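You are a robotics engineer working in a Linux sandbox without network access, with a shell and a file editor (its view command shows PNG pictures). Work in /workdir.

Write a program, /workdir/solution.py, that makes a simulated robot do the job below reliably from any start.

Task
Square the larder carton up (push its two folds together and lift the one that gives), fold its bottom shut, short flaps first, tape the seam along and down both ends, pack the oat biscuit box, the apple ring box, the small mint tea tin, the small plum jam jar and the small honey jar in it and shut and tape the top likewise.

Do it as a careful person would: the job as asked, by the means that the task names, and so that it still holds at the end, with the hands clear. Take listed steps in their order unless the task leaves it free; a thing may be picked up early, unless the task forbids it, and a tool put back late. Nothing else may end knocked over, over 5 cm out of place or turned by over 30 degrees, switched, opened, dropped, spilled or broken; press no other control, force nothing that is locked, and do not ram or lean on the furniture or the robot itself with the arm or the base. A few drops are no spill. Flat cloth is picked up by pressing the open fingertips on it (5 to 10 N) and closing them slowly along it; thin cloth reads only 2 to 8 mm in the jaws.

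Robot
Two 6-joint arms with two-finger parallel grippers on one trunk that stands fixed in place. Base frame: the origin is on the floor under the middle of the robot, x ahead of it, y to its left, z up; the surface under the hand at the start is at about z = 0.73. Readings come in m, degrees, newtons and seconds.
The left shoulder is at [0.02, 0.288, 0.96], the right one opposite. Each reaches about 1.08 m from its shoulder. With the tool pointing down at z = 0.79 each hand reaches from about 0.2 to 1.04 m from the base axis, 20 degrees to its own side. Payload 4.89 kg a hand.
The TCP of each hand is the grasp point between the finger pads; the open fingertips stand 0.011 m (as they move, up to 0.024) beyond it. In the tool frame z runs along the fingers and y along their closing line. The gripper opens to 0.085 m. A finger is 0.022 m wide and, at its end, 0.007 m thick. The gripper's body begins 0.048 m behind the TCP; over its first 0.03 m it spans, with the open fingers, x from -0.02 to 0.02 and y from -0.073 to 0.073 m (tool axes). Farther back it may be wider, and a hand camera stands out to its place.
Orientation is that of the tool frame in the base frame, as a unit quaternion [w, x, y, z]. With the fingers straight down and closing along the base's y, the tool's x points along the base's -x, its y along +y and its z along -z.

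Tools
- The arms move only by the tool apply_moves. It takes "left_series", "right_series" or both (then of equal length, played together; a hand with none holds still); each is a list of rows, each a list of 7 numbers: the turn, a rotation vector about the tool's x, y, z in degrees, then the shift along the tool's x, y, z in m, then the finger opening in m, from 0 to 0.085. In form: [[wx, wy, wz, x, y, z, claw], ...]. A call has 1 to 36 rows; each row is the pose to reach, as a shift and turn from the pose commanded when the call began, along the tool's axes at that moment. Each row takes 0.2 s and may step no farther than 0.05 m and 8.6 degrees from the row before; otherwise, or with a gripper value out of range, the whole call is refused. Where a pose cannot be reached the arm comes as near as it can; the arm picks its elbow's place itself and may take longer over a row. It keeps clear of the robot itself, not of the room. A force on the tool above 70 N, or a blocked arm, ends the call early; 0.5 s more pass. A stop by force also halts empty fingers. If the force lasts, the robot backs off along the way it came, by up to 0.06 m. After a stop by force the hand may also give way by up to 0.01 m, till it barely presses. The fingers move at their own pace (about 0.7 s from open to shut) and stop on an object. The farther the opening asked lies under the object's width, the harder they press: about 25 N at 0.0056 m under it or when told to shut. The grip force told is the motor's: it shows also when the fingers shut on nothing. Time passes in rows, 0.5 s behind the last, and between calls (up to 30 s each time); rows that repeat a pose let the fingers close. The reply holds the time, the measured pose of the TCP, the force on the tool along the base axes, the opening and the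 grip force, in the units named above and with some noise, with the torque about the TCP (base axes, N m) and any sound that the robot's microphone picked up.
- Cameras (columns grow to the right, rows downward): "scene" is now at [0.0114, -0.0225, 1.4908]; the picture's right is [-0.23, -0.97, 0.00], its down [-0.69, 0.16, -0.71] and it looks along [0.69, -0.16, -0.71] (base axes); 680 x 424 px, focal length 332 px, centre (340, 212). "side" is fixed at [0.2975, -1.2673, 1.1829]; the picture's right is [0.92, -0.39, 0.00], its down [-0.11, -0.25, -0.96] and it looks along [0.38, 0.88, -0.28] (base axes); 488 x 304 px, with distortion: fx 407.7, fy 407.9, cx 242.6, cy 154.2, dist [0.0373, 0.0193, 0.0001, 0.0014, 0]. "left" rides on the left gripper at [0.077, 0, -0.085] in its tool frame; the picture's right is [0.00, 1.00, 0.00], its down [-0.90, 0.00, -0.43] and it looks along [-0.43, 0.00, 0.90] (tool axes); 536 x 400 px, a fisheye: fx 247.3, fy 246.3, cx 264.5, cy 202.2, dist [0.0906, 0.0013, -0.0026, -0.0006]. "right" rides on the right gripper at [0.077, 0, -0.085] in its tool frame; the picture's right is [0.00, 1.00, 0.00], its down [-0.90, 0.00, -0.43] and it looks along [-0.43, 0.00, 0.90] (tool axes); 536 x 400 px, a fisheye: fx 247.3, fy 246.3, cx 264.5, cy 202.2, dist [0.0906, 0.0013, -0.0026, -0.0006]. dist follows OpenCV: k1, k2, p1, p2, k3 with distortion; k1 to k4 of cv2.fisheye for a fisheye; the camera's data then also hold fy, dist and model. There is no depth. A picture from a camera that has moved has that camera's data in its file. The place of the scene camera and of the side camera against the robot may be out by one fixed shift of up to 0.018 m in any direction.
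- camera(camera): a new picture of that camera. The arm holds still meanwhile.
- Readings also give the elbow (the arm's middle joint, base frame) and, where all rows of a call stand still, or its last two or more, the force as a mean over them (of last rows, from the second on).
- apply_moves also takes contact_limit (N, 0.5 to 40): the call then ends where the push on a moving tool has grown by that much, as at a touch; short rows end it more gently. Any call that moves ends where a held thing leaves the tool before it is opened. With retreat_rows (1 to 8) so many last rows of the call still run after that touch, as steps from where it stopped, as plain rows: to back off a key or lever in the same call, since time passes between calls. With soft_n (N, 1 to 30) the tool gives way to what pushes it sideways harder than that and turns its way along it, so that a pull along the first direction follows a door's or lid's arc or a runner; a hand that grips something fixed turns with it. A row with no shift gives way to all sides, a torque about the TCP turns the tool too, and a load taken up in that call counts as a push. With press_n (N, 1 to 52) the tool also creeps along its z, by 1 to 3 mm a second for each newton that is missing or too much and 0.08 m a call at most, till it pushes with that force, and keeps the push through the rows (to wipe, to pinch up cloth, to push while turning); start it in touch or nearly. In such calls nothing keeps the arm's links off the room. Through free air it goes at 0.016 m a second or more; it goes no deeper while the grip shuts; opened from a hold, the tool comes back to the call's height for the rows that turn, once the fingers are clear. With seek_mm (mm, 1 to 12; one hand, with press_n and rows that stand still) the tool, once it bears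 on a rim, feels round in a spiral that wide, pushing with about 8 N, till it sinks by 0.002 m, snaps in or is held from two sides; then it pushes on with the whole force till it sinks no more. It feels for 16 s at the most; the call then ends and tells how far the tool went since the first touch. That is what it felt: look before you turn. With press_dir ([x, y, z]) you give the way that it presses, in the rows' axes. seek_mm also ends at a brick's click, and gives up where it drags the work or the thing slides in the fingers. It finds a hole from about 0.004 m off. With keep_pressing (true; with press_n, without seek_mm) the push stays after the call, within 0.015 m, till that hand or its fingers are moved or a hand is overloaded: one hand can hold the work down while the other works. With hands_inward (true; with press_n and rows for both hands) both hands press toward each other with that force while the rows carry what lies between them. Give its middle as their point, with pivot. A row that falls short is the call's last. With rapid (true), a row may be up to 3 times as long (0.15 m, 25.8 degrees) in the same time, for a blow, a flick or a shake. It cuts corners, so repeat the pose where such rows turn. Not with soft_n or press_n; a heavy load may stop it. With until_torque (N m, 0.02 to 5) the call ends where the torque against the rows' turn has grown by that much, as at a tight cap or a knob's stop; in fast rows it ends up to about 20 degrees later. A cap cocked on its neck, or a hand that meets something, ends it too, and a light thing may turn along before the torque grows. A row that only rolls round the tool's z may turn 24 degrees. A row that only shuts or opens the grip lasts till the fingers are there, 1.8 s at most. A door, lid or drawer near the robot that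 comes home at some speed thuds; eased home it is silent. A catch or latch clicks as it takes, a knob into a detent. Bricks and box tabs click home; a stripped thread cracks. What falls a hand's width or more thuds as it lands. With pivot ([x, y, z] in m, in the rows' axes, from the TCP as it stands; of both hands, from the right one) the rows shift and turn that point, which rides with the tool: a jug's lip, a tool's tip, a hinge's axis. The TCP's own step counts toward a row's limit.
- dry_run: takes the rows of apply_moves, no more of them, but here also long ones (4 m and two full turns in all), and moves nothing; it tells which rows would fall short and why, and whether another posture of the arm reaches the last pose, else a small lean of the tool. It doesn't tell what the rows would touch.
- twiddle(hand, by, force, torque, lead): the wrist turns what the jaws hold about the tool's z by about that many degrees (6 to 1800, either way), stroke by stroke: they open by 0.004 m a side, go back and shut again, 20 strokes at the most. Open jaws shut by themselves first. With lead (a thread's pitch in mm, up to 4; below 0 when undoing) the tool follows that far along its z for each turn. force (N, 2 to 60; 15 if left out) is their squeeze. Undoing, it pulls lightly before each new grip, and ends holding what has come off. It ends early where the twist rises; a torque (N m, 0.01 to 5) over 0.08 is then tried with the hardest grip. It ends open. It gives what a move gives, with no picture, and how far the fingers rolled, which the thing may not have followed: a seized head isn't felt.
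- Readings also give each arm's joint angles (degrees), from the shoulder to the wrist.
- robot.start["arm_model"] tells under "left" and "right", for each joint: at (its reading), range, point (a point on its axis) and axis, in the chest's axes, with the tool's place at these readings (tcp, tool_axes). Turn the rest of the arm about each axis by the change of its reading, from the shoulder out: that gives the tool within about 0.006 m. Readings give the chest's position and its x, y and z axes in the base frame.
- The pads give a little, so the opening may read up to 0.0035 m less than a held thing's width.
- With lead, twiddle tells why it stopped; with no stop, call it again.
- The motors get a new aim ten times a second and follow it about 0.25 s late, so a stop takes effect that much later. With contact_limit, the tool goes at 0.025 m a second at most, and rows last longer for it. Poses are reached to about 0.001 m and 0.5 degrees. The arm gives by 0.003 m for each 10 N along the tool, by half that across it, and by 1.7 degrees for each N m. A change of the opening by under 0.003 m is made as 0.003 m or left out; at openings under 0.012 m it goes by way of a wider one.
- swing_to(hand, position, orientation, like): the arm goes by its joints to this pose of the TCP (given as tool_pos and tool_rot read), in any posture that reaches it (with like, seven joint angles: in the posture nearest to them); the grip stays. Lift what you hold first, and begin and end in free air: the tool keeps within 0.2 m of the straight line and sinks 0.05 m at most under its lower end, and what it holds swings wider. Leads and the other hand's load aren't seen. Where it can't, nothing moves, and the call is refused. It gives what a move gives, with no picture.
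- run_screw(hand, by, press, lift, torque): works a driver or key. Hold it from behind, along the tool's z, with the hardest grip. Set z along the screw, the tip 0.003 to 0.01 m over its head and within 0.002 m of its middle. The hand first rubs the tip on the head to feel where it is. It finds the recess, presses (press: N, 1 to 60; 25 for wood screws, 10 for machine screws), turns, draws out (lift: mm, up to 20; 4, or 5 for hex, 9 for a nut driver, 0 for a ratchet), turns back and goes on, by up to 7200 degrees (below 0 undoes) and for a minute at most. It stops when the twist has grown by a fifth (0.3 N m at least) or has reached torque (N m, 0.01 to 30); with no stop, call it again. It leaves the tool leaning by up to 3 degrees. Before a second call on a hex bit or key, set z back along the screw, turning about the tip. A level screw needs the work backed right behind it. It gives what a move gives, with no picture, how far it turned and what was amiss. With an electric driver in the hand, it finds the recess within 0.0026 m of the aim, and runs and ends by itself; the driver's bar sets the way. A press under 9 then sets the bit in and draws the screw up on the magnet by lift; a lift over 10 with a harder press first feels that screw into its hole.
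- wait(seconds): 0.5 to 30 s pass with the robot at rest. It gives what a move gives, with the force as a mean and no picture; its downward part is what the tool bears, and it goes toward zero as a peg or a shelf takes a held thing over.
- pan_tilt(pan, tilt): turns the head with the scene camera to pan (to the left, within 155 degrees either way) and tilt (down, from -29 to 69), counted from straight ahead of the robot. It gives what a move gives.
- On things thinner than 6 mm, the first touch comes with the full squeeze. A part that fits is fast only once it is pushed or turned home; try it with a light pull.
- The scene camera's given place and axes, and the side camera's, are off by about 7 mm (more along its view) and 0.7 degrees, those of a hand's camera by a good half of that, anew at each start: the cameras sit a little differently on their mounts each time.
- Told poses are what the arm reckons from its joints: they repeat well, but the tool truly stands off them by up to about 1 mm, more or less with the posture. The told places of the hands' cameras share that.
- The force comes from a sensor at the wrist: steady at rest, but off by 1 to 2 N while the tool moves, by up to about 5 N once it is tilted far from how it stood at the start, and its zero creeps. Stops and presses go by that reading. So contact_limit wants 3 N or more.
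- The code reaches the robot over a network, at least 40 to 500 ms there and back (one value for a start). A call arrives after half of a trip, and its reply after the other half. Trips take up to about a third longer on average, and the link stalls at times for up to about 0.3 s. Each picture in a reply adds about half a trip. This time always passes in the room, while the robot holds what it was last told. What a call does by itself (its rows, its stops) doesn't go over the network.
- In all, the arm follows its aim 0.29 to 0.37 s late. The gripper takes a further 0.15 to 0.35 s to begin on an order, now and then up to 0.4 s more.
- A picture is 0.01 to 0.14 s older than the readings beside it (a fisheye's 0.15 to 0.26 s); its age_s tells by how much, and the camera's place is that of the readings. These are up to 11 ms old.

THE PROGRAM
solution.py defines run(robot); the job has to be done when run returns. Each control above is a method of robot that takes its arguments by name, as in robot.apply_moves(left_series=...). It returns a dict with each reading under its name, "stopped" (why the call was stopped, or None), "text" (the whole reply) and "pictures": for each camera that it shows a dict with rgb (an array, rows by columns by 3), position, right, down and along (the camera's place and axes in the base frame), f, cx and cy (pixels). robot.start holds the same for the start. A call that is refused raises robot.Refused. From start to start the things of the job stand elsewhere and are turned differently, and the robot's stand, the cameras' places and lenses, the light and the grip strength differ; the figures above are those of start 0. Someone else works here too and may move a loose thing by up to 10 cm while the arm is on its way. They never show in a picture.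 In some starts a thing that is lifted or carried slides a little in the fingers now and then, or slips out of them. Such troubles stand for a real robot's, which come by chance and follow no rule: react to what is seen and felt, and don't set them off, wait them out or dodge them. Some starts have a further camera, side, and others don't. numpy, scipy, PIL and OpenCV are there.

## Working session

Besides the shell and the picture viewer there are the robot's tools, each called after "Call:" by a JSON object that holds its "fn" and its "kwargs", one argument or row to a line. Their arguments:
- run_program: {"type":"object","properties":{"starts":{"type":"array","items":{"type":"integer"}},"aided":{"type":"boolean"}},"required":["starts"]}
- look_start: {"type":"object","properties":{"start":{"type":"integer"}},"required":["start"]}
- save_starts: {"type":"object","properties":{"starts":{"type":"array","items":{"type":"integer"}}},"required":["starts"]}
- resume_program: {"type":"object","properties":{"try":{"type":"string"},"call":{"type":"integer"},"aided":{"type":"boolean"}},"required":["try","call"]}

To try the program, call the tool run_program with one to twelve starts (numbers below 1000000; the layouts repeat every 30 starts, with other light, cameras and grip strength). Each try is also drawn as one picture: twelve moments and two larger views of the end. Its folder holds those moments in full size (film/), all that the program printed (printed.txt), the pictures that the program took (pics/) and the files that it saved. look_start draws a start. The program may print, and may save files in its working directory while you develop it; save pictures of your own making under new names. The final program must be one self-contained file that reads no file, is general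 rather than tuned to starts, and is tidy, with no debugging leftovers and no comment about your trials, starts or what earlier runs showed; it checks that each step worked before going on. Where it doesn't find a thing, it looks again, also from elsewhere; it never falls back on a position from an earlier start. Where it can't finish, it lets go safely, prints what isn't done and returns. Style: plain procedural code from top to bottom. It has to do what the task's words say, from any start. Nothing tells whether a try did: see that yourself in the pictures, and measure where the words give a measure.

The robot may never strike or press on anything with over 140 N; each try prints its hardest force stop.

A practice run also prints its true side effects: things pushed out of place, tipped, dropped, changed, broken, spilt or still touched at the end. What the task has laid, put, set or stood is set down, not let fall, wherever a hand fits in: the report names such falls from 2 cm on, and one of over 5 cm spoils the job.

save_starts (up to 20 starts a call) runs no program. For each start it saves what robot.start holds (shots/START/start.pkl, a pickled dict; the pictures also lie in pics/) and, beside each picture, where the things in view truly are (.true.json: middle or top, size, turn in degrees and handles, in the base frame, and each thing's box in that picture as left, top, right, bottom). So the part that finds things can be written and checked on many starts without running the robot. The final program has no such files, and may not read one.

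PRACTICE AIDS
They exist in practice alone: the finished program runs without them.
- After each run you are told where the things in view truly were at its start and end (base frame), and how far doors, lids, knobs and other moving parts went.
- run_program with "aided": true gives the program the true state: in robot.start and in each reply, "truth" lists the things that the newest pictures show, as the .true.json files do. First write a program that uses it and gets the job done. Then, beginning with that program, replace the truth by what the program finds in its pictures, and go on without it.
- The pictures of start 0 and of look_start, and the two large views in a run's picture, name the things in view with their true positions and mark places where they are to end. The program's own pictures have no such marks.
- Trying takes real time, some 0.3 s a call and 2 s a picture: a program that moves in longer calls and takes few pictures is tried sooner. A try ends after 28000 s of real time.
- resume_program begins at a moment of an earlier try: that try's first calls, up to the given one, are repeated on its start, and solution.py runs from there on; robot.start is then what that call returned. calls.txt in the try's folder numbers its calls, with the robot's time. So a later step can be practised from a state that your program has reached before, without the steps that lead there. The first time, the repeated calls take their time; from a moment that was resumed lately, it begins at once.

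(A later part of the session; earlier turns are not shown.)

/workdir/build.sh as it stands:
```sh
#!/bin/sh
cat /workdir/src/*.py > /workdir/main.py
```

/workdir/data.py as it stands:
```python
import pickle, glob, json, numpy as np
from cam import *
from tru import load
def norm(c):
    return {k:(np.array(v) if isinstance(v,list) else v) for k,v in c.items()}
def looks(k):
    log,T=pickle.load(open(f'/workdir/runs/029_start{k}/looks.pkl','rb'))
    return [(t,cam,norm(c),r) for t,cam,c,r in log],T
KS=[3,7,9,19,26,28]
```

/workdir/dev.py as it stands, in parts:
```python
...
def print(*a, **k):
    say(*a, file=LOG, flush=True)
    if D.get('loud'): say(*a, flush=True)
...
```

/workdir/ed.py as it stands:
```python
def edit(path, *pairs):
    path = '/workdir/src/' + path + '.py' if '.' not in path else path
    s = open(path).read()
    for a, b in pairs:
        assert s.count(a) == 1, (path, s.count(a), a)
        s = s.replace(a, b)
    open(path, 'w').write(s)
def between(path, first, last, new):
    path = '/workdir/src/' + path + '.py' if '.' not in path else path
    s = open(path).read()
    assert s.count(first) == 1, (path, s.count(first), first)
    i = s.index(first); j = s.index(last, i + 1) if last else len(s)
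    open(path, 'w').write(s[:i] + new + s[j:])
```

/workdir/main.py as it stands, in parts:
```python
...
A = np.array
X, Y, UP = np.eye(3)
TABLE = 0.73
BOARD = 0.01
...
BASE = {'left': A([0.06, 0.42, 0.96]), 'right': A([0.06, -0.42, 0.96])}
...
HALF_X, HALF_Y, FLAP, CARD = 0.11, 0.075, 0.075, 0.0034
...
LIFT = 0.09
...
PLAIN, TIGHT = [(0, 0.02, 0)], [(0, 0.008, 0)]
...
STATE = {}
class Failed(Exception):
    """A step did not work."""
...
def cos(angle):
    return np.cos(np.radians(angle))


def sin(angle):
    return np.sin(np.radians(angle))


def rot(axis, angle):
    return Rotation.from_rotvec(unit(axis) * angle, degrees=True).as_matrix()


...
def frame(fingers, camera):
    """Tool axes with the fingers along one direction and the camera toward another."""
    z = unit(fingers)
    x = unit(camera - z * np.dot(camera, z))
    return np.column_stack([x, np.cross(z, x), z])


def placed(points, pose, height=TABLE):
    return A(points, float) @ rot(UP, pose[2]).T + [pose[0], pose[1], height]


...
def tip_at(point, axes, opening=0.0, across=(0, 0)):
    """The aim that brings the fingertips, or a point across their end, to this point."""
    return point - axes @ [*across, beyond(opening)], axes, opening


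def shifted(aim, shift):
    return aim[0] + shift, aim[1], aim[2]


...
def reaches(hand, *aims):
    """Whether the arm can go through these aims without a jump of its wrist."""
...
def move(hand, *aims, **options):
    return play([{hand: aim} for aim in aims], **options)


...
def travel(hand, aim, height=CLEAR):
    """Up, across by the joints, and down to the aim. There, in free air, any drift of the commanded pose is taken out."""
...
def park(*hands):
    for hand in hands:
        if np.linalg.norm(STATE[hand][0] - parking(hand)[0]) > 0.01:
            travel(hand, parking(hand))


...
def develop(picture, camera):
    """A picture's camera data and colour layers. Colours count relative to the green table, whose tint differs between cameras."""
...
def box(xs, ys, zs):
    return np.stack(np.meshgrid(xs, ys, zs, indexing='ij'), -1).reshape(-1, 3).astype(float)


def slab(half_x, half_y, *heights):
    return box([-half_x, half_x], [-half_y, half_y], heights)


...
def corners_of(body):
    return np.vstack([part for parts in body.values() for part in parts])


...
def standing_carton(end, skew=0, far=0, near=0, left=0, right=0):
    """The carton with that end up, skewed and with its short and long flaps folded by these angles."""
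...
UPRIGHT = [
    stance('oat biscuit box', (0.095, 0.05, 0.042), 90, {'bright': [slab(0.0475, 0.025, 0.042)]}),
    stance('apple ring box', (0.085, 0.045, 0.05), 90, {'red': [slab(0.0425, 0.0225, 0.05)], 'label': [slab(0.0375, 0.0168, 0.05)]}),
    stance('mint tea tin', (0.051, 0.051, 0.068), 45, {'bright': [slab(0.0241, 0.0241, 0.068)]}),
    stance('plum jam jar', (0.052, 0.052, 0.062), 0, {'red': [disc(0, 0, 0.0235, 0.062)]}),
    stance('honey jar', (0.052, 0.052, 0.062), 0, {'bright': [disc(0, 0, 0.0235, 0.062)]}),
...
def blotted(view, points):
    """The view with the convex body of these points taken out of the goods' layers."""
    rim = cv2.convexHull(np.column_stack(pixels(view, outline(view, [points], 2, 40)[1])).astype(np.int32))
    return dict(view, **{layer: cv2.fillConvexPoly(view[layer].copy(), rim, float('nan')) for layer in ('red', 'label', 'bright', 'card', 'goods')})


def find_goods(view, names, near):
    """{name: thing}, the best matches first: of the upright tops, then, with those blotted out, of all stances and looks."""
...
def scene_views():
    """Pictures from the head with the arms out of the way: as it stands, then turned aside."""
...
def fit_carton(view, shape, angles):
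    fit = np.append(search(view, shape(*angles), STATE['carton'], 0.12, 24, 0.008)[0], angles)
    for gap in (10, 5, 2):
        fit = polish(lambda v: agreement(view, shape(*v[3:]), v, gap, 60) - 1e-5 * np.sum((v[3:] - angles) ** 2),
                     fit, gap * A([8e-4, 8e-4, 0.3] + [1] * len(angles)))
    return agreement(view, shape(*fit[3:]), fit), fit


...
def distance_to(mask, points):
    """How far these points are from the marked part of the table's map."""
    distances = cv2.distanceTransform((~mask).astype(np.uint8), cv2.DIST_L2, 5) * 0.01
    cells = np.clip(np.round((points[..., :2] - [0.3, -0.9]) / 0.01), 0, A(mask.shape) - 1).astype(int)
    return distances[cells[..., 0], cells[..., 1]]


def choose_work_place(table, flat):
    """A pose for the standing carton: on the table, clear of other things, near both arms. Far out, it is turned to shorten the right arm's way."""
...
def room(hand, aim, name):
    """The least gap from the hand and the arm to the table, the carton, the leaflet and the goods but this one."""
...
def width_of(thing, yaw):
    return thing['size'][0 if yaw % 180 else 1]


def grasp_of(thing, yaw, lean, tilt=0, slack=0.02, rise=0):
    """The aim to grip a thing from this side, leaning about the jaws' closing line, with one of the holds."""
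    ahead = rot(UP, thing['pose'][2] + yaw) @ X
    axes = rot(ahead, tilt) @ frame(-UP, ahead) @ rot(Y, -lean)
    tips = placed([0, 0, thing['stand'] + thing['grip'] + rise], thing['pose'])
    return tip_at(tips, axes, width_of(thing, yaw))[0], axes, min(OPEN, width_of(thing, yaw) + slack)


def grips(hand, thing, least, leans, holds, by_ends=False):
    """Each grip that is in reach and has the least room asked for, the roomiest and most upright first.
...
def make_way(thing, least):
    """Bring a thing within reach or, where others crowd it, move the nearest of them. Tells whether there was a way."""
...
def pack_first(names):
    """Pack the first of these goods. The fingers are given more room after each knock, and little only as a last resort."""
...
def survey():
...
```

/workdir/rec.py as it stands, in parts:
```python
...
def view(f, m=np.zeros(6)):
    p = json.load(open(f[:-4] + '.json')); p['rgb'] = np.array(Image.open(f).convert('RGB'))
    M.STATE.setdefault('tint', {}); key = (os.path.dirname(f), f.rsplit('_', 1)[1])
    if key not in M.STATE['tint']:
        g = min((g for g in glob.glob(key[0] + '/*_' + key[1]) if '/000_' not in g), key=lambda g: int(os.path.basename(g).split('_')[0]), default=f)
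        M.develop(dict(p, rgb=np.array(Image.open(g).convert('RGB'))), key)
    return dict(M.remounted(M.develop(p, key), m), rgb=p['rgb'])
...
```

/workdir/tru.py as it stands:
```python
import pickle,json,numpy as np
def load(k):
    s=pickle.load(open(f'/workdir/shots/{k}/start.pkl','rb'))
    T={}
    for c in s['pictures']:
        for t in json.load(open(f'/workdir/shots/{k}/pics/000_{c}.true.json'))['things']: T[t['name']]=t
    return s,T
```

```bash
cd /workdir && cat > t181.py <<'E'
import sys, pickle, numpy as np, time
import main as M, rec
from main import *
M.note=lambda *a,**k:None
d='runs/088_start181'
import os
if not os.path.exists('/tmp/s181.pkl'):
    S=rec.survey(d); pickle.dump(S,open('/tmp/s181.pkl','wb'))
S=pickle.load(open('/tmp/s181.pkl','rb')); STATE.update(S); STATE['knocks']=[]
print(S['work'],S['gun'])
m=S['mount']['right']
STATE['carton']=S['work']
v=rec.view(d+'/pics/274_right.png',m)
sc,fit=fit_carton(v,partial(standing_carton,'top'),()); print(sc,fit); STATE['carton']=fit[:3]
for f,spot in (('262',[.86,.02,0]),('278',[.915,-.05,0])):
    v=rec.view(d+f'/pics/{f}_right.png',m)
    seen=find_goods(blotted(v,placed(corners_of(standing_carton('top')),STATE['carton'])),['apple ring box'],A(spot))
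    t=seen['apple ring box']; print(f,t['pose'],t['score'],t['size'],t['stand'],t['grip'], (t['pose'][:2]-fit[:2])@rot(UP,fit[2])[:2,:2], t['pose'][2]-fit[2])
STATE['goods']={t['name']:t}
pickle.dump({k:v for k,v in STATE.items() if k!='robot'},open('/tmp/s181b.pkl','wb'))
for hand in BASE:
  for yaw in range(0,360,90):
    row=[]
    for lean in range(-64,65,8):
        aim=grasp_of(t,yaw,lean,0,0.008)
        row.append(f'{room(hand,aim,t["name"])*1000:4.0f}' if reaches(hand,aim,shifted(aim,LIFT*UP)) else '   .')
    print(hand,yaw,*row)
E
OMP_NUM_THREADS=1 python t181.py
```

```text
[  0.84  -0.19 -46.  ] [ 0.90662915 -0.54170028 -3.22008988]
0.86772907 [  0.83926167  -0.1896158  -45.71779904]
262 [ 0.86037265  0.01965672 -4.35766671] 0.97735643 [0.085 0.045 0.05 ] 0.0 0.032 [-0.13508068  0.16122614] 41.360132323705216
278 [ 0.91528619 -0.05053875 -3.22133375] 0.9795162 [0.085 0.045 0.05 ] 0.0 0.032 [-0.04648683  0.1515293 ] 42.4964652828082
left 0   -8  -16  -26  -37  -33  -17    .    .    .    .    .    .    .    .    .    .    .
left 90    .    .    .    .    .    .    .    .    .    .    .    .    .    .   19   -1  -20
left 180    .    .    .    .    .    .    .    .    .    .    .  -17  -33  -37  -26  -16  -15
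left 270   18   29   28    .    .    .    .    .    .    .    .    .    .    .    .    .    .
right 0  -34  -35  -39  -48  -33  -17   -1    0    .    .    .    .    .    .    .    .    .
right 90  -40  -40  -40  -40  -38  -20   -4    .    .    .    .    .    .    .    .    .    .
right 180    .    .    .    .    .    .    .    .    .    0   -1  -17  -33  -48  -39  -35  -34
right 270    .    .    .    .    .    .    .    .    .    .   -4  -20  -38  -40  -40  -40  -40
```

```bash
cd /workdir && cat src/d_carton.py; grep -n "UPRIGHT" -A22 src/b_sight.py | sed -n 1,90p
```

```text
# ---------------------------------------------------------------- squaring, standing, turning over

def square_up():
    """Stop the left fold, push the right one, lift it, and bend the walls past upright."""
    pose = find_carton(lambda: FLAT_CARTON)[0]
    ex, ey = axes_of(pose)
    folds = {'left': placed([-0.111, -0.025, 0], pose), 'right': placed([0.259, -0.025, 0], pose)}
    inward = {'left': ex, 'right': -ex}
    leans = {}

    def finger(hand, point, tilt):
        side = np.dot(inward[hand], ex)
        axes = rot(ex, leans[hand]) @ rot(ey, -side * tilt) @ frame(-UP, -ey)
        return tip_at(point, axes, 0, (0.011 * min(1, leans[hand] / 5), -0.007 * side))

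    def trial(hand, lean):
        leans[hand] = lean
        if hand == 'left':
            return [finger(hand, folds[hand] + 0.02 * ex + 0.02 * UP, 10)]
        return [finger(hand, folds[hand] + 0.015 * ex + 0.02 * UP, 20), finger(hand, folds[hand] - 0.03 * ex + 0.14 * UP, -3)]

    def touch_down(hand, tilt):
        """Feel for the table beside a fold. Gives how high the hand is held up."""
        travel(hand, finger(hand, folds[hand] - 0.009 * inward[hand] + 0.1 * UP, tilt), 0.95)
        nudge(hand, -0.075 * UP)
        if not nudge(hand, -0.035 * UP, step=0.002, touch=4):
            raise Failed('the table is not felt beside the carton')
        note('table', hand, STATE[hand][0][2] - finger(hand, folds[hand], tilt)[0][2])
        return STATE[hand][0][2] - finger(hand, folds[hand], tilt)[0][2]

    for hand, tilt, gap, highest in (('right', 20, 0.004, 0.0065), ('left', 10, 0.0005, 0.005)):
        first_in_reach(hand, range(0, 40, 3), lambda lean: trial(hand, lean))
        if touch_down(hand, tilt) > highest + STATE['shoves'].count(hand) * 0.003:
            park(*(other for other in BASE if other != hand))
            touch_down(hand, -4)
            move(hand, shifted(STATE[hand], 0.002 * UP), shifted(STATE[hand], 0.002 * UP + 0.04 * inward[hand]), step=0.004)
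            nudge(hand, 0.02 * UP - 0.01 * inward[hand])
            STATE['shoves'].append(hand)
            raise Failed('the carton had to be pushed clear of its neighbours first')
        nudge(hand, gap * UP)
    nudge('left', 0.009 * ex, step=0.004)
    unloaded = force('right')
    touched = nudge('right', -0.035 * ex, step=0.002, touch=6)
    stop = folds['left'] + STATE['left'][0] - finger('left', folds['left'], 10)[0]
    fold = folds['right'] + STATE['right'][0] - finger('right', folds['right'], 20)[0]
    note('folds', np.dot(fold - stop, ex))
    if not touched or abs(np.dot(fold - stop, ex) - 0.364) > 0.01:
        raise Failed('the folds are not felt')

    def along(angle):
        return cos(angle) * ex + sin(angle) * UP

    def both(angle, squeeze):
        tilt = np.interp(angle, [35, 85], [10, 39])
        slide = np.interp(angle, [15, 72], [0, 0.07]) * ex
        share = np.interp(angle, [20, 60], [0.5, 0])
        hinge = fold - 2 * HALF_Y * along(2) + slide
        return {'left': finger('left', stop + slide + share * squeeze * ex + 0.014 * (sin(tilt) - sin(10)) * UP, tilt),
                'right': finger('right', hinge + (2 * HALF_Y - (1 - share) * squeeze) * along(angle), np.interp(angle, [20, 75], [20, -8]))}

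    angle, squeeze = 2, 0.024
    play([both(angle, squeeze)], step=0.003, hold=2)
    for goal, wanted in ((2, STATE['push']), (14, STATE['push']), (26, 14), (48, 12), (70, 14), (92, 16), (104, 12), (118, 6)):
        felt = np.dot(force('right') - unloaded, along(angle))
        note('square', angle, squeeze, felt, force('left'))
        if angle >= 26 and felt < 2:
            STATE['push'] += 6
            raise Failed('the fold did not come up')
        eased = squeeze + (wanted - felt) * np.interp(goal, [20, 70], [0.00085, 0.0005])
        way = [both(*pair) for pair in zip(np.linspace(angle, goal, 8)[1:], np.linspace(squeeze, eased, 8)[1:])]
        play(way if goal <= 92 else [{'right': row['right']} for row in way], step=0.006, hold=2)
        angle, squeeze = goal, eased
        if goal == 92:
            move('left', shifted(STATE['left'], 0.012 * (UP - ex)), shifted(STATE['left'], 0.1 * UP - 0.03 * ex))
            park('left')
    nudge('right', 0.045 * along(220), step=0.002, touch=8)
    move('right', *[both(angle, 0)['right'] for angle in np.linspace(132, 66, 12)], step=0.008)
    nudge('right', 0.03 * ex + 0.05 * UP)
    STATE['carton'] = np.append(pose[:2] + 0.055 * ex[:2], pose[2])
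    if find_carton(lying_carton, [88])[1][0] < 55:
        raise Failed('the carton does not stay open')


def set_carton_down():
    felt = nudge('right', -0.05 * UP, step=0.002, touch=4)
    STATE['put down'] = {}
    set_jaws('right', 0.03)
    nudge('right', 0.07 * UP)
    return felt


def stand_up(end):
    """Pinch the upper flap that points at the robot, let the carton hang from it, and set it down."""
    pose, (angle,) = find_carton(partial(lying_carton, shut=end == 'top'), [88])
    ey = axes_of(pose)[1]
    middle = A([HALF_Y * cos(angle), 0, HALF_Y + CARD])
    corners = corners_of(lying_carton(angle, end == 'top')) - middle
    pinch = A([HALF_Y * cos(angle), 0.03 - LONG_CREASE - FLAP, HALF_Y + CARD / 2])
    start = placed(middle + pinch, pose)
    offset = rot(X, -90) @ pinch
    centre = start - rot(UP, pose[2]) @ offset

    def aims(choice):
        dip, side, final = choice

        def hanging(share, yaw, over, gap):
            turn = rot(UP, yaw) @ rot(X, -90 * share)
            height = TABLE + gap - ((corners - pinch) @ turn.T)[:, 2].min()
            return A([*over[:2], height]), turn @ rot(X, -dip * (1 - share)) @ frame(Y, side * X), 0.0
        ready = start, hanging(0, pose[2], start, 0)[1], 0.05
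        goal = placed(offset, [*STATE['work'][:2], final])
        return [shifted(ready, 0.03 * UP - 0.075 * ey), shifted(ready, -0.06 * ey), ready,
                *[hanging(share, pose[2], start, 0.04) for share in np.linspace(0, 1, 16)],
                *[hanging(1, yaw, centre + rot(UP, yaw) @ offset, 0.04) for yaw in np.linspace(pose[2], final, 20)],
                hanging(1, final, goal, 0.04), hanging(1, final, goal, 0.01)]

    way = aims(first_in_reach('right', product(range(10, 34, 2), (1, -1), STATE['work'][2] - A([180, 0])), aims))
    travel('right', way[0])
    move('right', *way[:2], step=0.015)
    if move('right', way[2], step=0.005, touch=6) or not 0.0018 < set_jaws('right', 0) < 0.025:
        set_jaws('right', 0.05)
        move('right', way[1], step=0.015)
        raise Failed('the flap is not in the jaws')
    note('pinch', STATE['reply']['right_width'], force('right'))
    STATE['put down'] = {'right': set_carton_down}
    move('right', *way[3:], step=0.02, hold=1)
    note('hanging', force('right'))
    STATE['carton'] = STATE['work']
    if not set_carton_down():
        raise Failed('the carton was not felt to stand')
    find_carton(partial(standing_carton, end), [0])


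def tip_over():
    """Clamp the end walls between both hands and lay the carton down, its open end toward the right arm."""
    shut = standing_carton('bottom', 0, 90, 90, 90, 90)
    pose = find_carton(lambda: shut)[0]
    ex, ey = axes_of(pose)
    pivot = A([0, -0.02, MIDDLE['bottom'] - TABLE])
    corners = corners_of(shut) - pivot

    def clamp(share, gap, lift, choice):
        tilt, ahead, lean = choice
        height = lift - (corners @ rot(X, -90 * share).T)[:, 2].min()
        centre = placed([0, np.interp(share, [0, 1], [pivot[1], ahead]), height], pose)
        turning = rot(ex, 51 - 90 * share) @ frame(cos(47) * ex - sin(47) * UP, -UP)
        still = rot(ex, lean) @ frame(-sin(tilt) * ex - cos(tilt) * UP, ex)
        return {'left': tip_at(centre - (HALF_X + CARD + gap) * ex, turning, 0.05, (-0.011, 0)),
                'right': tip_at(centre + (HALF_X + CARD + gap) * ex, still, 0, (-0.011, 0))}

    choice = first_in_reach('right', product((28, 26, 24), (0.036, 0.01, -0.02), range(0, 85, 5)),
                            lambda c: [clamp(share, gap, 0.02, c)['right'] for share, gap in ((0, 0.018), (0.4, 0), (1, 0.012))])
    park('right')
    for hand in ('left', 'right'):
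        travel(hand, clamp(0, 0.018, 0.02, choice)[hand])
    play([clamp(0, 0.01, 0, choice)], step=0.01, hold=2)
    unloaded = {hand: force(hand) for hand in BASE}

    def squeeze():
        return np.dot(force('right') - unloaded['right'] - force('left') + unloaded['left'], ex) / 2

    for gap in (-0.004, -0.006, -0.008):
        play([clamp(0, gap, 0, choice)], step=0.002, hold=2)
        note('clamp', gap, squeeze())
        if squeeze() > 6:
            break
    else:
        raise Failed('the end walls are not felt')
    play([clamp(share, gap, 0.012, choice) for share in np.linspace(0, 1, 24)], step=0.008, hold=1)
    note('turned', squeeze(), force('left'), force('right'))
    play([clamp(1, gap, 0, choice), clamp(1, 0.004, 0, choice)], step=0.002)
    play([clamp(1, 0.012, 0.02, choice)], step=0.01)
    park('left')
    STATE['carton'] = np.append(pose[:2] + choice[1] * ey[:2], pose[2])
    find_carton(partial(lying_carton, shut=True), [88])


# ---------------------------------------------------------------- folding the flaps

def expect_push(hand, unloaded, low, high, what):
    push = (force(hand) - unloaded)[2]
    note(what, push, force(hand))
    if not low < push < high:
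        raise Failed(f'{what}: the push is {push:.0f} N')


def press_down(unloaded, wanted, what):
    """Shift the left hand, which rests on the carton, until it pushes down about that hard. Gives the shift."""
    start = STATE['left'][0]
    for _ in range(4):
        push = (force('left') - unloaded)[2]
        note(what, push, force('left'))
        if abs(push - wanted) < 0.2 * wanted:
            return STATE['left'][0] - start
        nudge('left', np.clip(0.0005 * (push - wanted), -0.003, 0.003) * UP, step=0.003, hold=2)
    raise Failed(f'{what}: the push is {push:.0f} N')


def fold_short_flaps(pose, end):
    """Push both in together and well past flat, so that they stay more than half shut."""
    ex, ey = axes_of(pose)

    def on_face(hand, angle, gap, lean, tilt):
        side, tilt = (1, 0) if hand == 'right' else (-1, tilt)
        axes = rot(ex, lean) @ rot(ey, side * tilt) @ frame(-UP, side * ex)
        along, normal = cos(angle) * UP - side * sin(angle) * ex, sin(angle) * UP + side * cos(angle) * ex
        crease = placed([side * HALF_X, 0.09 * sin(lean), SHORT_CREASE], pose, MIDDLE[end])
        radius = 0.052 if hand == 'right' else np.interp(angle, [45, 90], [0.046, 0.054])
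        return tip_at(crease + radius * along + (CARD + gap + np.abs(normal @ axes[:, :2]) @ [0.011, 0.007]) * normal, axes)

    lean = first_in_reach('right', range(0, 36, 3), lambda a: [shifted(on_face('right', 0, 0.025, a, 0), 0.04 * UP)])
    tilt = first_in_reach('left', (40, 46, 52), lambda a: [on_face('left', angle, 0, lean, a) for angle in (0, 90, 121)])
    for hand in ('right', 'left'):
        travel(hand, on_face(hand, 0, 0.025, lean, tilt), MIDDLE[end] + 0.17)
    play([{hand: on_face(hand, angle, -0.002, lean, tilt) for hand in BASE} for angle in np.linspace(0, 121 if end == 'bottom' else 115, 24)], step=0.006, hold=12)
    note('short flaps', force('left'), force('right'))
    play([{hand: on_face(hand, angle, 0, lean, tilt) for hand in BASE} for angle in np.linspace(110, 50, 7)], step=0.012)
    play([{hand: shifted(STATE[hand], 0.08 * UP) for hand in BASE}], step=0.02)
    park('left')


def fold_long_flap(pose, end, side, start, half_way):
    """Press on the edge of a long flap, which keeps the carton from sliding, and draw it shut."""
    ex, ey = axes_of(pose)

    def on_edge(angle, lean, up=0.0):
        push = min(16, 5.3 / max(sin(angle), 0.01))
        inward = np.interp(angle, [30, 50, 90], [FLAP, FLAP, FLAP - 0.006]) * sin(angle) - CARD / 2 * cos(angle) - 0.003 * cos(angle) ** 2
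        height = FLAP * cos(angle) + CARD * sin(angle) - 0.00036 * push
        point = placed([-0.085, side * (HALF_Y - inward), LONG_CREASE + height + up], pose, MIDDLE[end])
        return tip_at(point, frame(sin(lean) * ex - cos(lean) * UP, -ey), 0, (0, 0.007))

    lean = first_in_reach('left', range(35, 60, 4), lambda a: [on_edge(0, a, 0.02), on_edge(90, a)])
    if np.linalg.norm(STATE['left'][0] - on_edge(start, lean)[0]) > 0.2:
        travel('left', shifted(on_edge(start, lean, 0.03), -0.04 * ex))
    move('left', on_edge(start, lean, 0.02), step=0.02, hold=1)
    unloaded = force('left')
    move('left', on_edge(start, lean, 0.008), on_edge(start, lean), step=0.003, hold=2)
    sunk = press_down(unloaded, 14, 'edge of a long flap')[2] if start < 9 else 0
    move('left', *[on_edge(angle, lean, sunk * cos(angle)) for angle in np.linspace(start, 52, 18)], step=0.004, hold=2)
    expect_push('left', unloaded, 2, 25, 'long flap half shut')
    half_way()
    move('left', *[on_edge(angle, lean, sunk * cos(angle)) for angle in np.linspace(52, 91, 12)], step=0.005, hold=8)
    expect_push('left', unloaded, 2, 30, 'long flap shut')
    move('left', *[on_edge(angle, lean) for angle in np.linspace(90, 45, 6)], on_edge(45, lean, 0.05), step=0.012)


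def fold_long_flaps(pose, end, far, near, left, right):
    """The right hand keeps both short flaps down until the left has a long flap over them."""
    ex, ey = axes_of(pose)
    if left < 38:
        keeper = tip_at(placed([FLAP * (sin(near) - sin(far)) / 2, -0.03, LONG_CREASE - 0.008], pose, MIDDLE[end]), frame(-UP, -ey), OPEN)
        travel('right', shifted(keeper, 0.1 * UP), MIDDLE[end] + 0.2)
        unloaded = force('right')
        move('right', keeper, step=0.012, hold=2, touch=20)
        expect_push('right', unloaded, -3, 15, 'short flaps held')
        away = shifted(keeper, 0.11 * UP - 0.005 * ey), shifted(keeper, 0.14 * UP + 0.05 * ex - 0.1 * ey)
        fold_long_flap(pose, end, 1, left, partial(move, 'right', *away, step=0.02))
    else:
        park('right')
    if right < 38:
        fold_long_flap(pose, end, -1, right, lambda: None)
    park('left')


def fold_flaps(end):
    """Look how far the flaps are, and fold whichever are next until all lie in."""
    states = (0, 0, 0, 0, 0), (0, 66, 66, 0, 0), (0, 80, 80, 40, 0), (0, 86, 86, 46, 46)
    for _ in range(5):
        pose, (_, far, near, left, right) = find_carton(partial(standing_carton, end), *states)
        if min(far, near) < 50:
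            fold_short_flaps(pose, end)
        elif min(left, right) < 38:
            fold_long_flaps(pose, end, far, near, left, right)
        else:
            return
    raise Failed('the flaps do not stay folded')


214:UPRIGHT = [
215-    stance('oat biscuit box', (0.095, 0.05, 0.042), 90, {'bright': [slab(0.0475, 0.025, 0.042)]}),
216-    stance('apple ring box', (0.085, 0.045, 0.05), 90, {'red': [slab(0.0425, 0.0225, 0.05)], 'label': [slab(0.0375, 0.0168, 0.05)]}),
217-    stance('mint tea tin', (0.051, 0.051, 0.068), 45, {'bright': [slab(0.0241, 0.0241, 0.068)]}),
218-    stance('plum jam jar', (0.052, 0.052, 0.062), 0, {'red': [disc(0, 0, 0.0235, 0.062)]}),
219-    stance('honey jar', (0.052, 0.052, 0.062), 0, {'bright': [disc(0, 0, 0.0235, 0.062)]}),
220-]
221-FALLEN = [
222-    stance('oat biscuit box', (0.095, 0.042, 0.05), 90, {'bright': [slab(0.0475, 0.021, 0.05)]}),
223-    stance('apple ring box', (0.085, 0.05, 0.045), 90, {'red': [slab(0.0425, 0.025, 0.045)], 'label': [slab(0.0375, 0.0193, 0.045)]}),
224-    stance('mint tea tin', (0.068, 0.051, 0.051), 90),
225-    stance('plum jam jar', (0.062, 0.052, 0.052), 90, grip=0.019),
226-    stance('honey jar', (0.062, 0.052, 0.052), 90, grip=0.019),
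227:    dict(UPRIGHT[-1], looks=[{'card': [disc(0, 0, 0.026, 0.062)]}], stand=0),
228-]
229-
230-
231-def on_stand(looks, stand):
232-    return {layer: [part + stand * UP for part in parts] for layer, parts in looks.items()}
233-
234-
235-def hue_of(view, thing):
236-    """The most telling colour that shows where the thing is taken to be."""
237-    corners = placed(corners_of(thing['looks'][-1]), thing['pose'], TABLE + thing['stand'])
238-    inside = corners.mean(0) + (corners - corners.mean(0)) * np.linspace(0.2, 0.9, 12)[:, None, None]
239-    return next((hue for hue in ('ruddy', 'green', 'yellow') if np.nan_to_num(sample(view, hue, inside)).mean() > 0.06), None)
240-
241-
242-def match(view, thing, looks, near, span, turn):
243-    """The thing where these looks fit best: with its pose, the height of what it stands on, and the agreement.
244-
245-    By its outline alone it is known if its colour shows or, where glare hides all colour, if the fit is close.
246-    A box's outline is much the same on either face, and a jar's base is much like its lid, so these rank lower.
247-    """
248-    pose, _ = search(view, on_stand(looks, thing.get('stand', BOARD / 2)), near, span, turn, 0.004)
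249-    ring = placed(disc(0, 0, thing['size'][0] / 2 + 0.012, 0), pose)
--
269:    for least, stances, count in ((0.87, UPRIGHT, 1), (0.58, UPRIGHT + FALLEN, 2)):
270-        things = [match(view, way, looks, [*near[:2], 0], 0.22, way['turn'])
271-                  for way in stances if way['name'] in names and way['name'] not in found for looks in way['looks'][:count]]
272-        for thing in sorted(things, key=lambda thing: -thing['rank']):
273-            taken = any(name == thing['name'] or apart(thing, other) < 0.04 for name, other in found.items())
274-            if thing['known'] and thing['score'] > least and not taken and distance_to(STATE['table']['top'] & ~STATE['table']['leaflet'], thing['pose']) < 0.03:
275-                found[thing['name']] = thing
276-                view = blotted(view, placed(corners_of(thing['looks'][0]), thing['pose'], TABLE + thing['stand']))
277-    return found
278-
279-
280-def apart(thing, other):
281-    return np.linalg.norm(thing['pose'][:2] - other['pose'][:2])
282-
283-
```

```bash
cd /workdir && cat > /tmp/e.py <<'E'
import sys; sys.path.insert(0,'/workdir')
from ed import edit
edit('f_pack',
('''def room(hand, aim, name):
    """The least gap from the hand and the arm to the table, the carton, the leaflet and the goods but this one."""
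''','''def clearance(points, name):
    """How far these points are from the leaflet, the carton and the goods but this one."""
    gaps = [np.hypot(distance_to(STATE['table']['leaflet'], points), np.maximum(0, points[:, 2] - TABLE - 0.27))]
    carton = {'pose': STATE['carton'], 'size': A([2 * HALF_X + 0.016, 2 * HALF_Y + 0.016, 0.18]), 'stand': 0, 'turn': 90}
    for other in [carton] + [other for other in STATE['goods'].values() if other['name'] != name]:
        local = np.abs((points - placed([0, 0, 0], other['pose'])) @ rot(UP, other['pose'][2]))
        if not other['turn']:
            local = np.outer(np.hypot(local[:, 0], local[:, 1]), X) + local * UP
        gaps.append(np.linalg.norm(np.maximum(local - other['size'] * [0.5, 0.5, 1] - other['stand'] * UP, 0), axis=1))
    return np.min(gaps, axis=0)


def room(hand, aim, name):
    """The least gap from the hand and the arm to the table and to all on it but this one of the goods."""
'''),
('''    gaps = [np.hypot(distance_to(STATE['table']['leaflet'], points), np.maximum(0, points[:, 2] - TABLE - 0.27)),
            np.append([1] * 12, points[12:, 2] - TABLE - BOARD / 2)]
    carton = {'pose': STATE['carton'], 'size': A([2 * HALF_X + 0.016, 2 * HALF_Y + 0.016, 0.18]), 'stand': 0, 'turn': 90}
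    for other in [carton] + [other for other in STATE['goods'].values() if other['name'] != name]:
        local = np.abs((points - placed([0, 0, 0], other['pose'])) @ rot(UP, other['pose'][2]))
        if not other['turn']:
            local = np.outer(np.hypot(local[:, 0], local[:, 1]), X) + local * UP
        gaps.append(np.linalg.norm(np.maximum(local - other['size'] * [0.5, 0.5, 1] - other['stand'] * UP, 0), axis=1))
    return np.min(np.min(gaps, axis=0) - np.append(np.zeros(len(own)), [0.056, 0.04, 0.04, 0.04] * 8))
''','''    gaps = np.minimum(clearance(points, name), np.append([1] * 12, points[12:, 2] - TABLE - BOARD / 2))
    return np.min(gaps - np.append(np.zeros(len(own)), [0.056, 0.04, 0.04, 0.04] * 8))
'''),
('''def fell_into_carton(name):''','''def pushes(thing, yaw, far):
    """Each hand and way to slide a thing from this side with the edge of the shut fingers, the roomiest first."""
    ahead = rot(UP, thing['pose'][2] + yaw) @ X
    behind = placed([0, 0, thing['stand'] + 0.018], thing['pose']) - (width_of(thing, yaw + 90) / 2 + 0.02) * ahead
    ranked = []
    for hand, camera, lean, tilt in product(BASE, (1, -1), (5, 25, 45), range(-45, 46, 15)):
        start = tip_at(behind, rot(ahead, tilt) @ frame(sin(lean) * ahead - cos(lean) * UP, camera * ahead))
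        way = [shifted(start, LIFT * UP)] + [shifted(start, share * (far + 0.009) * ahead) for share in (0, 0.5, 1)]
        if reaches(hand, *way, shifted(way[2], LIFT * UP)):
            gap = min(room(hand, aim, thing['name']) for aim in way)
            if gap > 0.004:
                ranked.append((1e-4 * (lean + abs(tilt)) - min(gap, 0.02), hand, way))
    return [choice[1:] for choice in sorted(ranked, key=lambda choice: choice[0])]


def push_clear(thing):
    """Where no grip has room, slide the thing toward bare table where one has; a short way, since it may veer."""
    name, pose = thing['name'], thing['pose']
    table = table_map(next(scene_views()))
    foot = box([-1, 0, 1], [-1, 0, 1], [0]) * (thing['size'] / 2 - 0.008)
    for far, yaw in product((0.06, 0.09, 0.12, 0.16, 0.2), range(0, 360, 90 if thing['turn'] else 30)):
        path = np.linspace(pose, pose + far * rot(UP, pose[2] + yaw) @ X, 12)
        there = dict(thing, pose=path[-1], stand=0)
        free = distance_to(~table['bare'], placed(foot, path[-1])).min() > 0.015 and all(clearance(placed(foot, place), name).all() for place in path)
        if free and any(grips(hand, there, 0.01, range(-64, 65, 8), PLAIN) for hand in BASE):
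            for hand, way in pushes(thing, yaw, min(far, 0.07)):
                travel(hand, way[0])
                if move(hand, way[1], step=0.005, touch=6):
                    raise Failed(f'the fingers met something on the way behind the {name}')
                move(hand, way[3], step=0.005, touch=8)
                back = shifted(STATE[hand], 0.2 * (way[1][0] - way[3][0]))
                move(hand, back, shifted(back, LIFT * UP), step=0.015)
                return park('left')


def fell_into_carton(name):'''),
('''            if make_way(thing, least):
                break
''','''            if make_way(thing, least):
                break
        else:
            push_clear(thing)
'''))
E
python /tmp/e.py && ./build.sh && cat > t_push.py <<'E'
"""Planning only: one good stands at a random spot near the carton; can it be packed?"""
import sys, numpy as np, pickle, collections, time, cv2
import main as M
from tru import load
from data import norm
C=pickle.load(open('coarse.pkl','rb')); A=np.array; S=M.STATE; M.note=lambda *a,**k:None
tot=collections.Counter(); keep=M.table_map; push=M.push_clear; pushes=M.pushes
for k in eval(sys.argv[1]):
    s,T=load(k); S['tint']={}; t0=keep(M.develop(norm(s['pictures']['scene']),'scene')); w=M.choose_work_place(t0,C[k][0]); out=[]
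    bd=next((x for m,x in T.items() if 'board' in m),None); bp=[*bd['centre'][:2],bd['yaw']]
    for i in range(10):
        rng=np.random.default_rng(k*100+i)
        G={}
        for way in M.UPRIGHT[i%5:]:
            x=next(x for m,x in T.items() if m.endswith(way['name']) and 'goal' not in m); G[way['name']]=dict(way,pose=A([*x['centre'][:2],x['yaw']]),stand=0.01)
        n=M.UPRIGHT[i%5]['name']
        S.clear(); S.update({'carton':w,'goods':dict(G),'table':t0,'knocks':[],'last seen':{},'right':(np.zeros(3),)*3,'left':(np.zeros(3),)*3})
        while True:
            p=M.placed([*rng.uniform(-1,1,2)*[.21,.175],0],w); g=dict(G[n],pose=A([*p[:2],rng.uniform(-90,90)]),stand=0)
            f=M.placed(M.box([-1,0,1],[-1,0,1],[0])*g['size']/2,g['pose'])
            l=np.abs((f-[*bp[:2],0])@M.rot(M.UP,bp[2]))[:,:2]
            if M.clearance(f,n).min()>0 and M.distance_to(t0['top'],f).max()==0 and not np.any(np.all(l<A(bd['size'][:2])/2,1)) and np.linalg.norm(p[:2]-bp[:2])<np.linalg.norm(w[:2]-bp[:2]): break
        S['goods'][n]=g
        def table_map(v):
            t=dict(t0); eye=A(s['pictures']['scene']['position'])
            def cover(P,grow=0):
                q=eye+(P-eye)*((M.TABLE-eye[2])/(P[:,2]-eye[2]))[:,None]; im=np.zeros(t0['top'].shape,np.uint8)
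                cv2.fillConvexPoly(im,cv2.convexHull(np.round((q[:,:2]-[.3,-.9])*1600)[:,::-1].astype(np.int32)),1,8,4)
                return cv2.dilate(im,np.ones((2*grow+1,)*2))>0
            b=(t0['bare']|cover(M.placed(M.corners_of(M.FLAT_CARTON),C[k][0]),2)&t0['top'])&~t0['leaflet']&~cover(M.placed(M.slab(.113,.078,0,.18),w))
            b&=~cover(M.placed(M.slab(bd['size'][0]/2,bd['size'][1]/2,0,.01),bp))
            for o in S['goods'].values(): b&=~cover(M.placed(M.slab(*o['size'][:2]/2,0,o['size'][2]),o['pose']))
            t['bare']=b; return t
        log=[]
        def pick(h,t,gr): log.append('g'); S['goods'].pop(t['name'])
        def fake_pushes(t,yaw,far):
            r=pushes(t,yaw,far)
            if r:
                log.append('P'); S['goods'][t['name']]=dict(t,pose=t['pose']+far*M.rot(M.UP,t['pose'][2]+yaw)@M.X+[0,0,rng.normal()*15])
            return r
        def push_clear(t):
            c=len(log); push(t)
            if len(log)==c: raise M.Failed('no push')
        M.table_map=table_map; M.scene_views=lambda:iter([0]); M.pick=pick; M.pushes=fake_pushes; M.push_clear=push_clear
        M.set_down=M.put_in_carton=M.park=M.travel=M.move=lambda *a,**k:None; M.look_at_goods=lambda ns:S['goods'][ns[0]]
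        t=time.process_time()
        try: M.pack_first([n]); r=''.join(log); tot['pushed' if 'P' in r else 'plain']+=1
        except M.Failed as e: r=''.join(log)+'-FAIL'; tot['fail']+=1; print('\n  ',k,i,n,'w',w.round(2),'local',((g['pose'][:2]-w[:2])@M.rot(M.UP,w[2])[:2,:2]).round(3),round(g['pose'][2]-w[2]),g['pose'].round(2),r)
        out.append(r+(f'({time.process_time()-t:.0f}s)' if time.process_time()-t>30 else ''))
    print(k,*out,end=' | ',flush=True)
print('\n',dict(tot))
E
export OMP_NUM_THREADS=1; (timeout 560 python t_push.py "range(0,30,2)" > /tmp/p0.txt 2>&1 &) ; timeout 560 python t_push.py "range(1,30,2)" > /tmp/p1.txt 2>&1; cat /tmp/p0.txt /tmp/p1.txt
```

```text
Traceback (most recent call last):
  File "/workdir/t_push.py", line 10, in <module>
    bd=next((x for m,x in T.items() if 'board' in m),None); bp=[*bd['centre'][:2],bd['yaw']]
                                                                 ~~^^^^^^^^^^
TypeError: 'NoneType' object is not subscriptable
Traceback (most recent call last):
  File "/workdir/t_push.py", line 10, in <module>
    bd=next((x for m,x in T.items() if 'board' in m),None); bp=[*bd['centre'][:2],bd['yaw']]
                                                                 ~~^^^^^^^^^^
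TypeError: 'NoneType' object is not subscriptable
```

```bash
cd /workdir && python - <<'E'
from tru import load
import numpy as np
for k in (0,1,2):
    s,T=load(k); print({m:(np.round(x['centre'],2).tolist(),x['yaw']) for m,x in T.items() if 'goal' not in m})
E
```

```text
Traceback (most recent call last):
  File "<stdin>", line 4, in <module>
KeyError: 'centre'
```

```bash
cd /workdir && python - <<'E'
from tru import load
import numpy as np
for k in (0,1):
    s,T=load(k); print({m:(np.round(x.get('centre',[0]),2).tolist(),x.get('yaw')) for m,x in T.items() if 'goal' not in m})
E
```

```text
{'larder carton': ([0.72, -0.26, 0.73], -80.0), 'oat biscuit box': ([0.83, 0.02, 0.76], -95.0), 'larder carton inside': ([0], -80.0), 'apple ring box': ([0.92, 0.03, 0.76], -95.0), 'small mint tea tin': ([0.84, 0.12, 0.77], -95.0), 'small plum jam jar': ([0.74, 0.11, 0.77], -95.0), 'small honey jar': ([0.74, 0.02, 0.77], -95.0), 'larder carton back bottom flap': ([0.66, -0.43, 0.74], None), 'larder carton back wall': ([0.75, -0.41, 0.74], None), 'larder carton right bottom flap': ([0.67, -0.46, 0.73], None), 'larder carton front bottom flap': ([0.64, -0.28, 0.73], None), 'larder carton left bottom flap': ([0.63, -0.24, 0.74], None), 'larder carton right wall': ([0.76, -0.45, 0.73], None), 'larder carton left wall': ([0.72, -0.23, 0.74], None), 'larder carton back top flap': ([0.84, -0.4, 0.74], None), 'larder carton right top flap': ([0.84, -0.43, 0.73], None)}
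{'larder carton': ([0.83, -0.2, 0.73], -103.0), 'oat biscuit box': ([0.84, 0.21, 0.76], -139.0), 'larder carton inside': ([0], -103.0), 'apple ring box': ([0.91, 0.15, 0.76], -139.0), 'small mint tea tin': ([0.92, 0.28, 0.77], -139.0), 'small plum jam jar': ([0.85, 0.33, 0.77], -139.0), 'small honey jar': ([0.77, 0.27, 0.77], -139.0), 'larder carton back bottom flap': ([0.71, -0.32, 0.74], None), 'larder carton right bottom flap': ([0.71, -0.36, 0.73], None), 'larder carton front bottom flap': ([0.75, -0.18, 0.73], None), 'larder carton left bottom flap': ([0.76, -0.14, 0.74], None), 'larder carton back wall': ([0.8, -0.34, 0.74], None), 'larder carton right wall': ([0.79, -0.38, 0.73], None), 'larder carton left wall': ([0.84, -0.16, 0.74], None), 'larder carton back top flap': ([0.88, -0.36, 0.74], None), 'larder carton right top flap': ([0.87, -0.4, 0.73], None)}
```

```bash
cd /workdir && python - <<'E'
s=open('t_push.py').read()
s=s.replace("bd=next((x for m,x in T.items() if 'board' in m),None); bp=[*bd['centre'][:2],bd['yaw']]",
"P=[x for m,x in T.items() if any(m.endswith(n) for n in M.PLACES) and 'goal' not in m]; R=M.rot(M.UP,P[0]['yaw']); L=A([x['centre'] for x in P])@R; bd={'size':np.ptp(L,axis=0)+0.1}; bp=[*(R@(L.min(0)+L.max(0))/2)[:2],P[0]['yaw']]")
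open('t_push.py','w').write(s)
E
export OMP_NUM_THREADS=1; (timeout 560 python t_push.py "range(0,30,2)" > /tmp/p0.txt 2>&1 &) ; timeout 560 python t_push.py "range(1,30,2)" > /tmp/p1.txt 2>&1; cat /tmp/p0.txt /tmp/p1.txt
```

```text
0 g g g g g g g gg g g | 
   2 2 mint tea tin w [  0.78  -0.18 -45.  ] local [0.027 0.118] -7 [  0.88  -0.12 -51.77] -FAIL

   2 5 oat biscuit box w [  0.78  -0.18 -45.  ] local [0.06  0.125] -13 [  0.91  -0.13 -57.72] -FAIL

   2 6 apple ring box w [  0.78  -0.18 -45.  ] local [0.078 0.13 ] 15 [  0.93  -0.14 -29.9 ] -FAIL
2 gg gg -FAIL g g -FAIL -FAIL g gg g | 
   4 1 apple ring box w [  0.64  -0.19 -45.  ] local [0.149 0.144] 62 [ 0.85 -0.19 16.78] -FAIL
4 g -FAIL g g g g g g g g | 
   6 0 oat biscuit box w [  0.74  -0.17 -45.  ] local [0.098 0.141] 132 [ 0.91 -0.14 87.07] -FAIL

   6 1 apple ring box w [  0.74  -0.17 -45.  ] local [0.122 0.132] 63 [ 0.92 -0.16 18.18] -FAIL
6 -FAIL -FAIL gg g g gg gg g g g | 
   8 1 apple ring box w [  0.77  -0.23 -45.  ] local [-0.031  0.154] 51 [ 0.86 -0.1   5.92] -FAIL

   8 5 oat biscuit box w [  0.77  -0.23 -45.  ] local [-0.048  0.119] -9 [  0.82  -0.11 -53.74] -FAIL

   8 6 apple ring box w [  0.77  -0.23 -45.  ] local [0.047 0.126] -10 [  0.89  -0.17 -54.51] -FAIL
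8 g -FAIL g gg g -FAIL -FAIL gg g g | 
   10 1 apple ring box w [  0.77  -0.27 -45.  ] local [-0.144  0.053] 77 [ 0.71 -0.13 31.73] -FAIL

   10 6 apple ring box w [  0.77  -0.27 -45.  ] local [-0.11   0.105] 15 [  0.77  -0.12 -29.69] -FAIL
10 g -FAIL gg gg g g -FAIL g g g | 12 g g g g g g g g g g | 14 g g g g g g g g g g | 16 gg gg g g g g g g gg g | 
   18 6 apple ring box w [  0.75  -0.27 -45.  ] local [-0.17   0.049] 92 [ 0.66 -0.11 47.  ] -FAIL
18 g g g g g g -FAIL g g g | 
   20 6 apple ring box w [  0.8   -0.28 -45.  ] local [0.136 0.141] 9 [  1.    -0.28 -35.84] -FAIL

   20 7 mint tea tin w [  0.8   -0.28 -45.  ] local [0.126 0.132] 63 [ 0.98 -0.28 17.99] -FAIL
20 g gg gg g g g -FAIL -FAIL g g | 
   22 0 oat biscuit box w [  0.84  -0.24 -46.  ] local [0.079 0.142] 26 [  1.    -0.2  -20.28] -FAIL

   22 1 apple ring box w [  0.84  -0.24 -46.  ] local [0.073 0.157] 115 [ 1.   -0.18 69.19] -FAIL

   22 2 mint tea tin w [  0.84  -0.24 -46.  ] local [0.099 0.121] 11 [  1.    -0.23 -35.15] -FAIL

   22 5 oat biscuit box w [  0.84  -0.24 -46.  ] local [0.021 0.161] 75 [ 0.97 -0.14 29.11] -FAIL

   22 6 apple ring box w [  0.84  -0.24 -46.  ] local [0.053 0.127] 93 [ 0.97 -0.19 47.14] -FAIL

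   22 7 mint tea tin w [  0.84  -0.24 -46.  ] local [0.026 0.117] 115 [ 0.94 -0.18 68.59] -FAIL
22 -FAIL -FAIL -FAIL g g -FAIL -FAIL -FAIL g g | 24 g g g g g g g g g g | 
   26 0 oat biscuit box w [  0.89  -0.3  -50.  ] local [-0.037  0.123] -4 [  0.96  -0.19 -53.99] -FAIL

   26 1 apple ring box w [  0.89  -0.3  -50.  ] local [-0.014  0.141] 8 [  0.99  -0.2  -41.53] -FAIL

   26 3 plum jam jar w [  0.89  -0.3  -50.  ] local [-0.032  0.13 ] 85 [ 0.97 -0.19 34.56] -FAIL

   26 5 oat biscuit box w [  0.89  -0.3  -50.  ] local [0.076 0.122] -1 [  1.03  -0.28 -50.67] -FAIL

   26 7 mint tea tin w [  0.89  -0.3  -50.  ] local [0.091 0.171] 109 [ 1.08 -0.26 59.4 ] -FAIL

   26 8 plum jam jar w [  0.89  -0.3  -50.  ] local [0.039 0.169] 53 [ 1.04 -0.22  3.17] -FAIL

   26 9 honey jar w [  0.89  -0.3  -50.  ] local [-0.025  0.128] 42 [ 0.97 -0.2  -7.71] -FAIL
26 -FAIL -FAIL g -FAIL g -FAIL g -FAIL -FAIL -FAIL | 28 g g g g g g g gg g g | 
 {'plain': 123, 'fail': 27}

   1 5 oat biscuit box w [  0.82  -0.21 -45.  ] local [0.058 0.172] -28 [  0.98  -0.13 -72.59] -FAIL
1 g gg g g gg -FAIL gg g gg gg | 
   3 0 oat biscuit box w [  0.84  -0.17 -46.  ] local [0.06  0.132] -26 [  0.98  -0.12 -71.86] -FAIL

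   3 1 apple ring box w [  0.84  -0.17 -46.  ] local [-0.005  0.146] 22 [  0.94  -0.07 -23.6 ] -FAIL

   3 5 oat biscuit box w [  0.84  -0.17 -46.  ] local [-0.102  0.11 ] 42 [ 0.85 -0.02 -4.09] -FAIL

   3 6 apple ring box w [  0.84  -0.17 -46.  ] local [0.125 0.149] -22 [  1.03  -0.16 -68.03] -FAIL

   3 7 mint tea tin w [  0.84  -0.17 -46.  ] local [0.037 0.118] 1 [  0.95  -0.11 -45.28] -FAIL
3 -FAIL -FAIL g gg gg -FAIL -FAIL -FAIL g g | 5 gg g gg g gg gg g gg g g | 
   7 0 oat biscuit box w [  0.87  -0.33 -49.  ] local [-0.018  0.144] -24 [  0.97  -0.22 -73.13] -FAIL

   7 1 apple ring box w [  0.87  -0.33 -49.  ] local [-0.096  0.131] 75 [ 0.91 -0.17 26.1 ] g-FAIL

   7 3 plum jam jar w [  0.87  -0.33 -49.  ] local [0.012 0.126] 2 [  0.97  -0.26 -47.46] -FAIL

   7 6 apple ring box w [  0.87  -0.33 -49.  ] local [-0.05   0.158] 119 [ 0.96 -0.19 70.26] -FAIL

   7 9 honey jar w [  0.87  -0.33 -49.  ] local [0.014 0.133] -25 [  0.98  -0.25 -74.19] -FAIL
7 -FAIL g-FAIL ggg -FAIL gg gg -FAIL gg g -FAIL | 
   9 1 apple ring box w [  0.72  -0.19 -45.  ] local [0.094 0.153] 18 [  0.89  -0.15 -26.66] -FAIL
9 Pg -FAIL g g g g gg g g g | 
   11 5 oat biscuit box w [  0.74  -0.25 -45.  ] local [0.081 0.147] 46 [ 0.9  -0.2   0.81] -FAIL

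   11 6 apple ring box w [  0.74  -0.25 -45.  ] local [0.119 0.141] -12 [  0.92  -0.23 -57.45] -FAIL
11 g g g g g -FAIL -FAIL gg g g | 13 gg g gg g g g gg g g g | 
   15 1 apple ring box w [  0.78  -0.25 -45.  ] local [0.048 0.151] 48 [ 0.92 -0.18  2.74] -FAIL
15 g -FAIL g g g g g g g g | 
   17 1 apple ring box w [  0.84  -0.24 -46.  ] local [-0.088  0.14 ] 64 [ 0.88 -0.08 17.99] g-FAIL

   17 4 honey jar w [  0.84  -0.24 -46.  ] local [0.013 0.127] 136 [ 0.94 -0.16 89.89] -FAIL
17 g g-FAIL g gg -FAIL gg g g g g | 19 gg Pgg g g g g g g g g | 
   21 7 mint tea tin w [  0.84  -0.17 -46.  ] local [0.107 0.121] 9 [  1.    -0.16 -36.55] -FAIL
21 gg g g gg g gg g -FAIL g g | 
   23 6 apple ring box w [  0.78  -0.14 -45.  ] local [-0.128  0.095] 18 [ 7.600e-01  2.000e-02 -2.745e+01] -FAIL
23 g g gg g gg g -FAIL g g g | 
   25 0 oat biscuit box w [  0.68  -0.26 -45.  ] local [0.093 0.147] 59 [ 0.85 -0.22 14.48] -FAIL

   25 1 apple ring box w [  0.68  -0.26 -45.  ] local [0.104 0.162] 66 [ 0.87 -0.22 21.21] -FAIL

   25 7 mint tea tin w [  0.68  -0.26 -45.  ] local [0.149 0.138] 55 [ 0.88 -0.27 10.34] -FAIL
25 -FAIL -FAIL gg g g gg g -FAIL g g | 
   27 0 oat biscuit box w [  0.78  -0.21 -45.  ] local [-0.038  0.149] 1 [  0.86  -0.08 -44.49] g-FAIL

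   27 5 oat biscuit box w [  0.78  -0.21 -45.  ] local [0.117 0.14 ] 66 [ 0.96 -0.19 21.08] -FAIL

   27 6 apple ring box w [  0.78  -0.21 -45.  ] local [0.087 0.147] -30 [  0.95  -0.17 -75.15] -FAIL
27 g-FAIL gg gg g gg -FAIL -FAIL gg g g | 
   29 0 oat biscuit box w [  0.79  -0.18 -45.  ] local [0.025 0.134] 41 [ 0.9  -0.1  -3.81] -FAIL

   29 1 apple ring box w [  0.79  -0.18 -45.  ] local [-0.109  0.101] 43 [ 0.78 -0.03 -2.1 ] -FAIL
29 -FAIL -FAIL g g gg g g g gg g | 
 {'plain': 121, 'fail': 27, 'pushed': 2}
```

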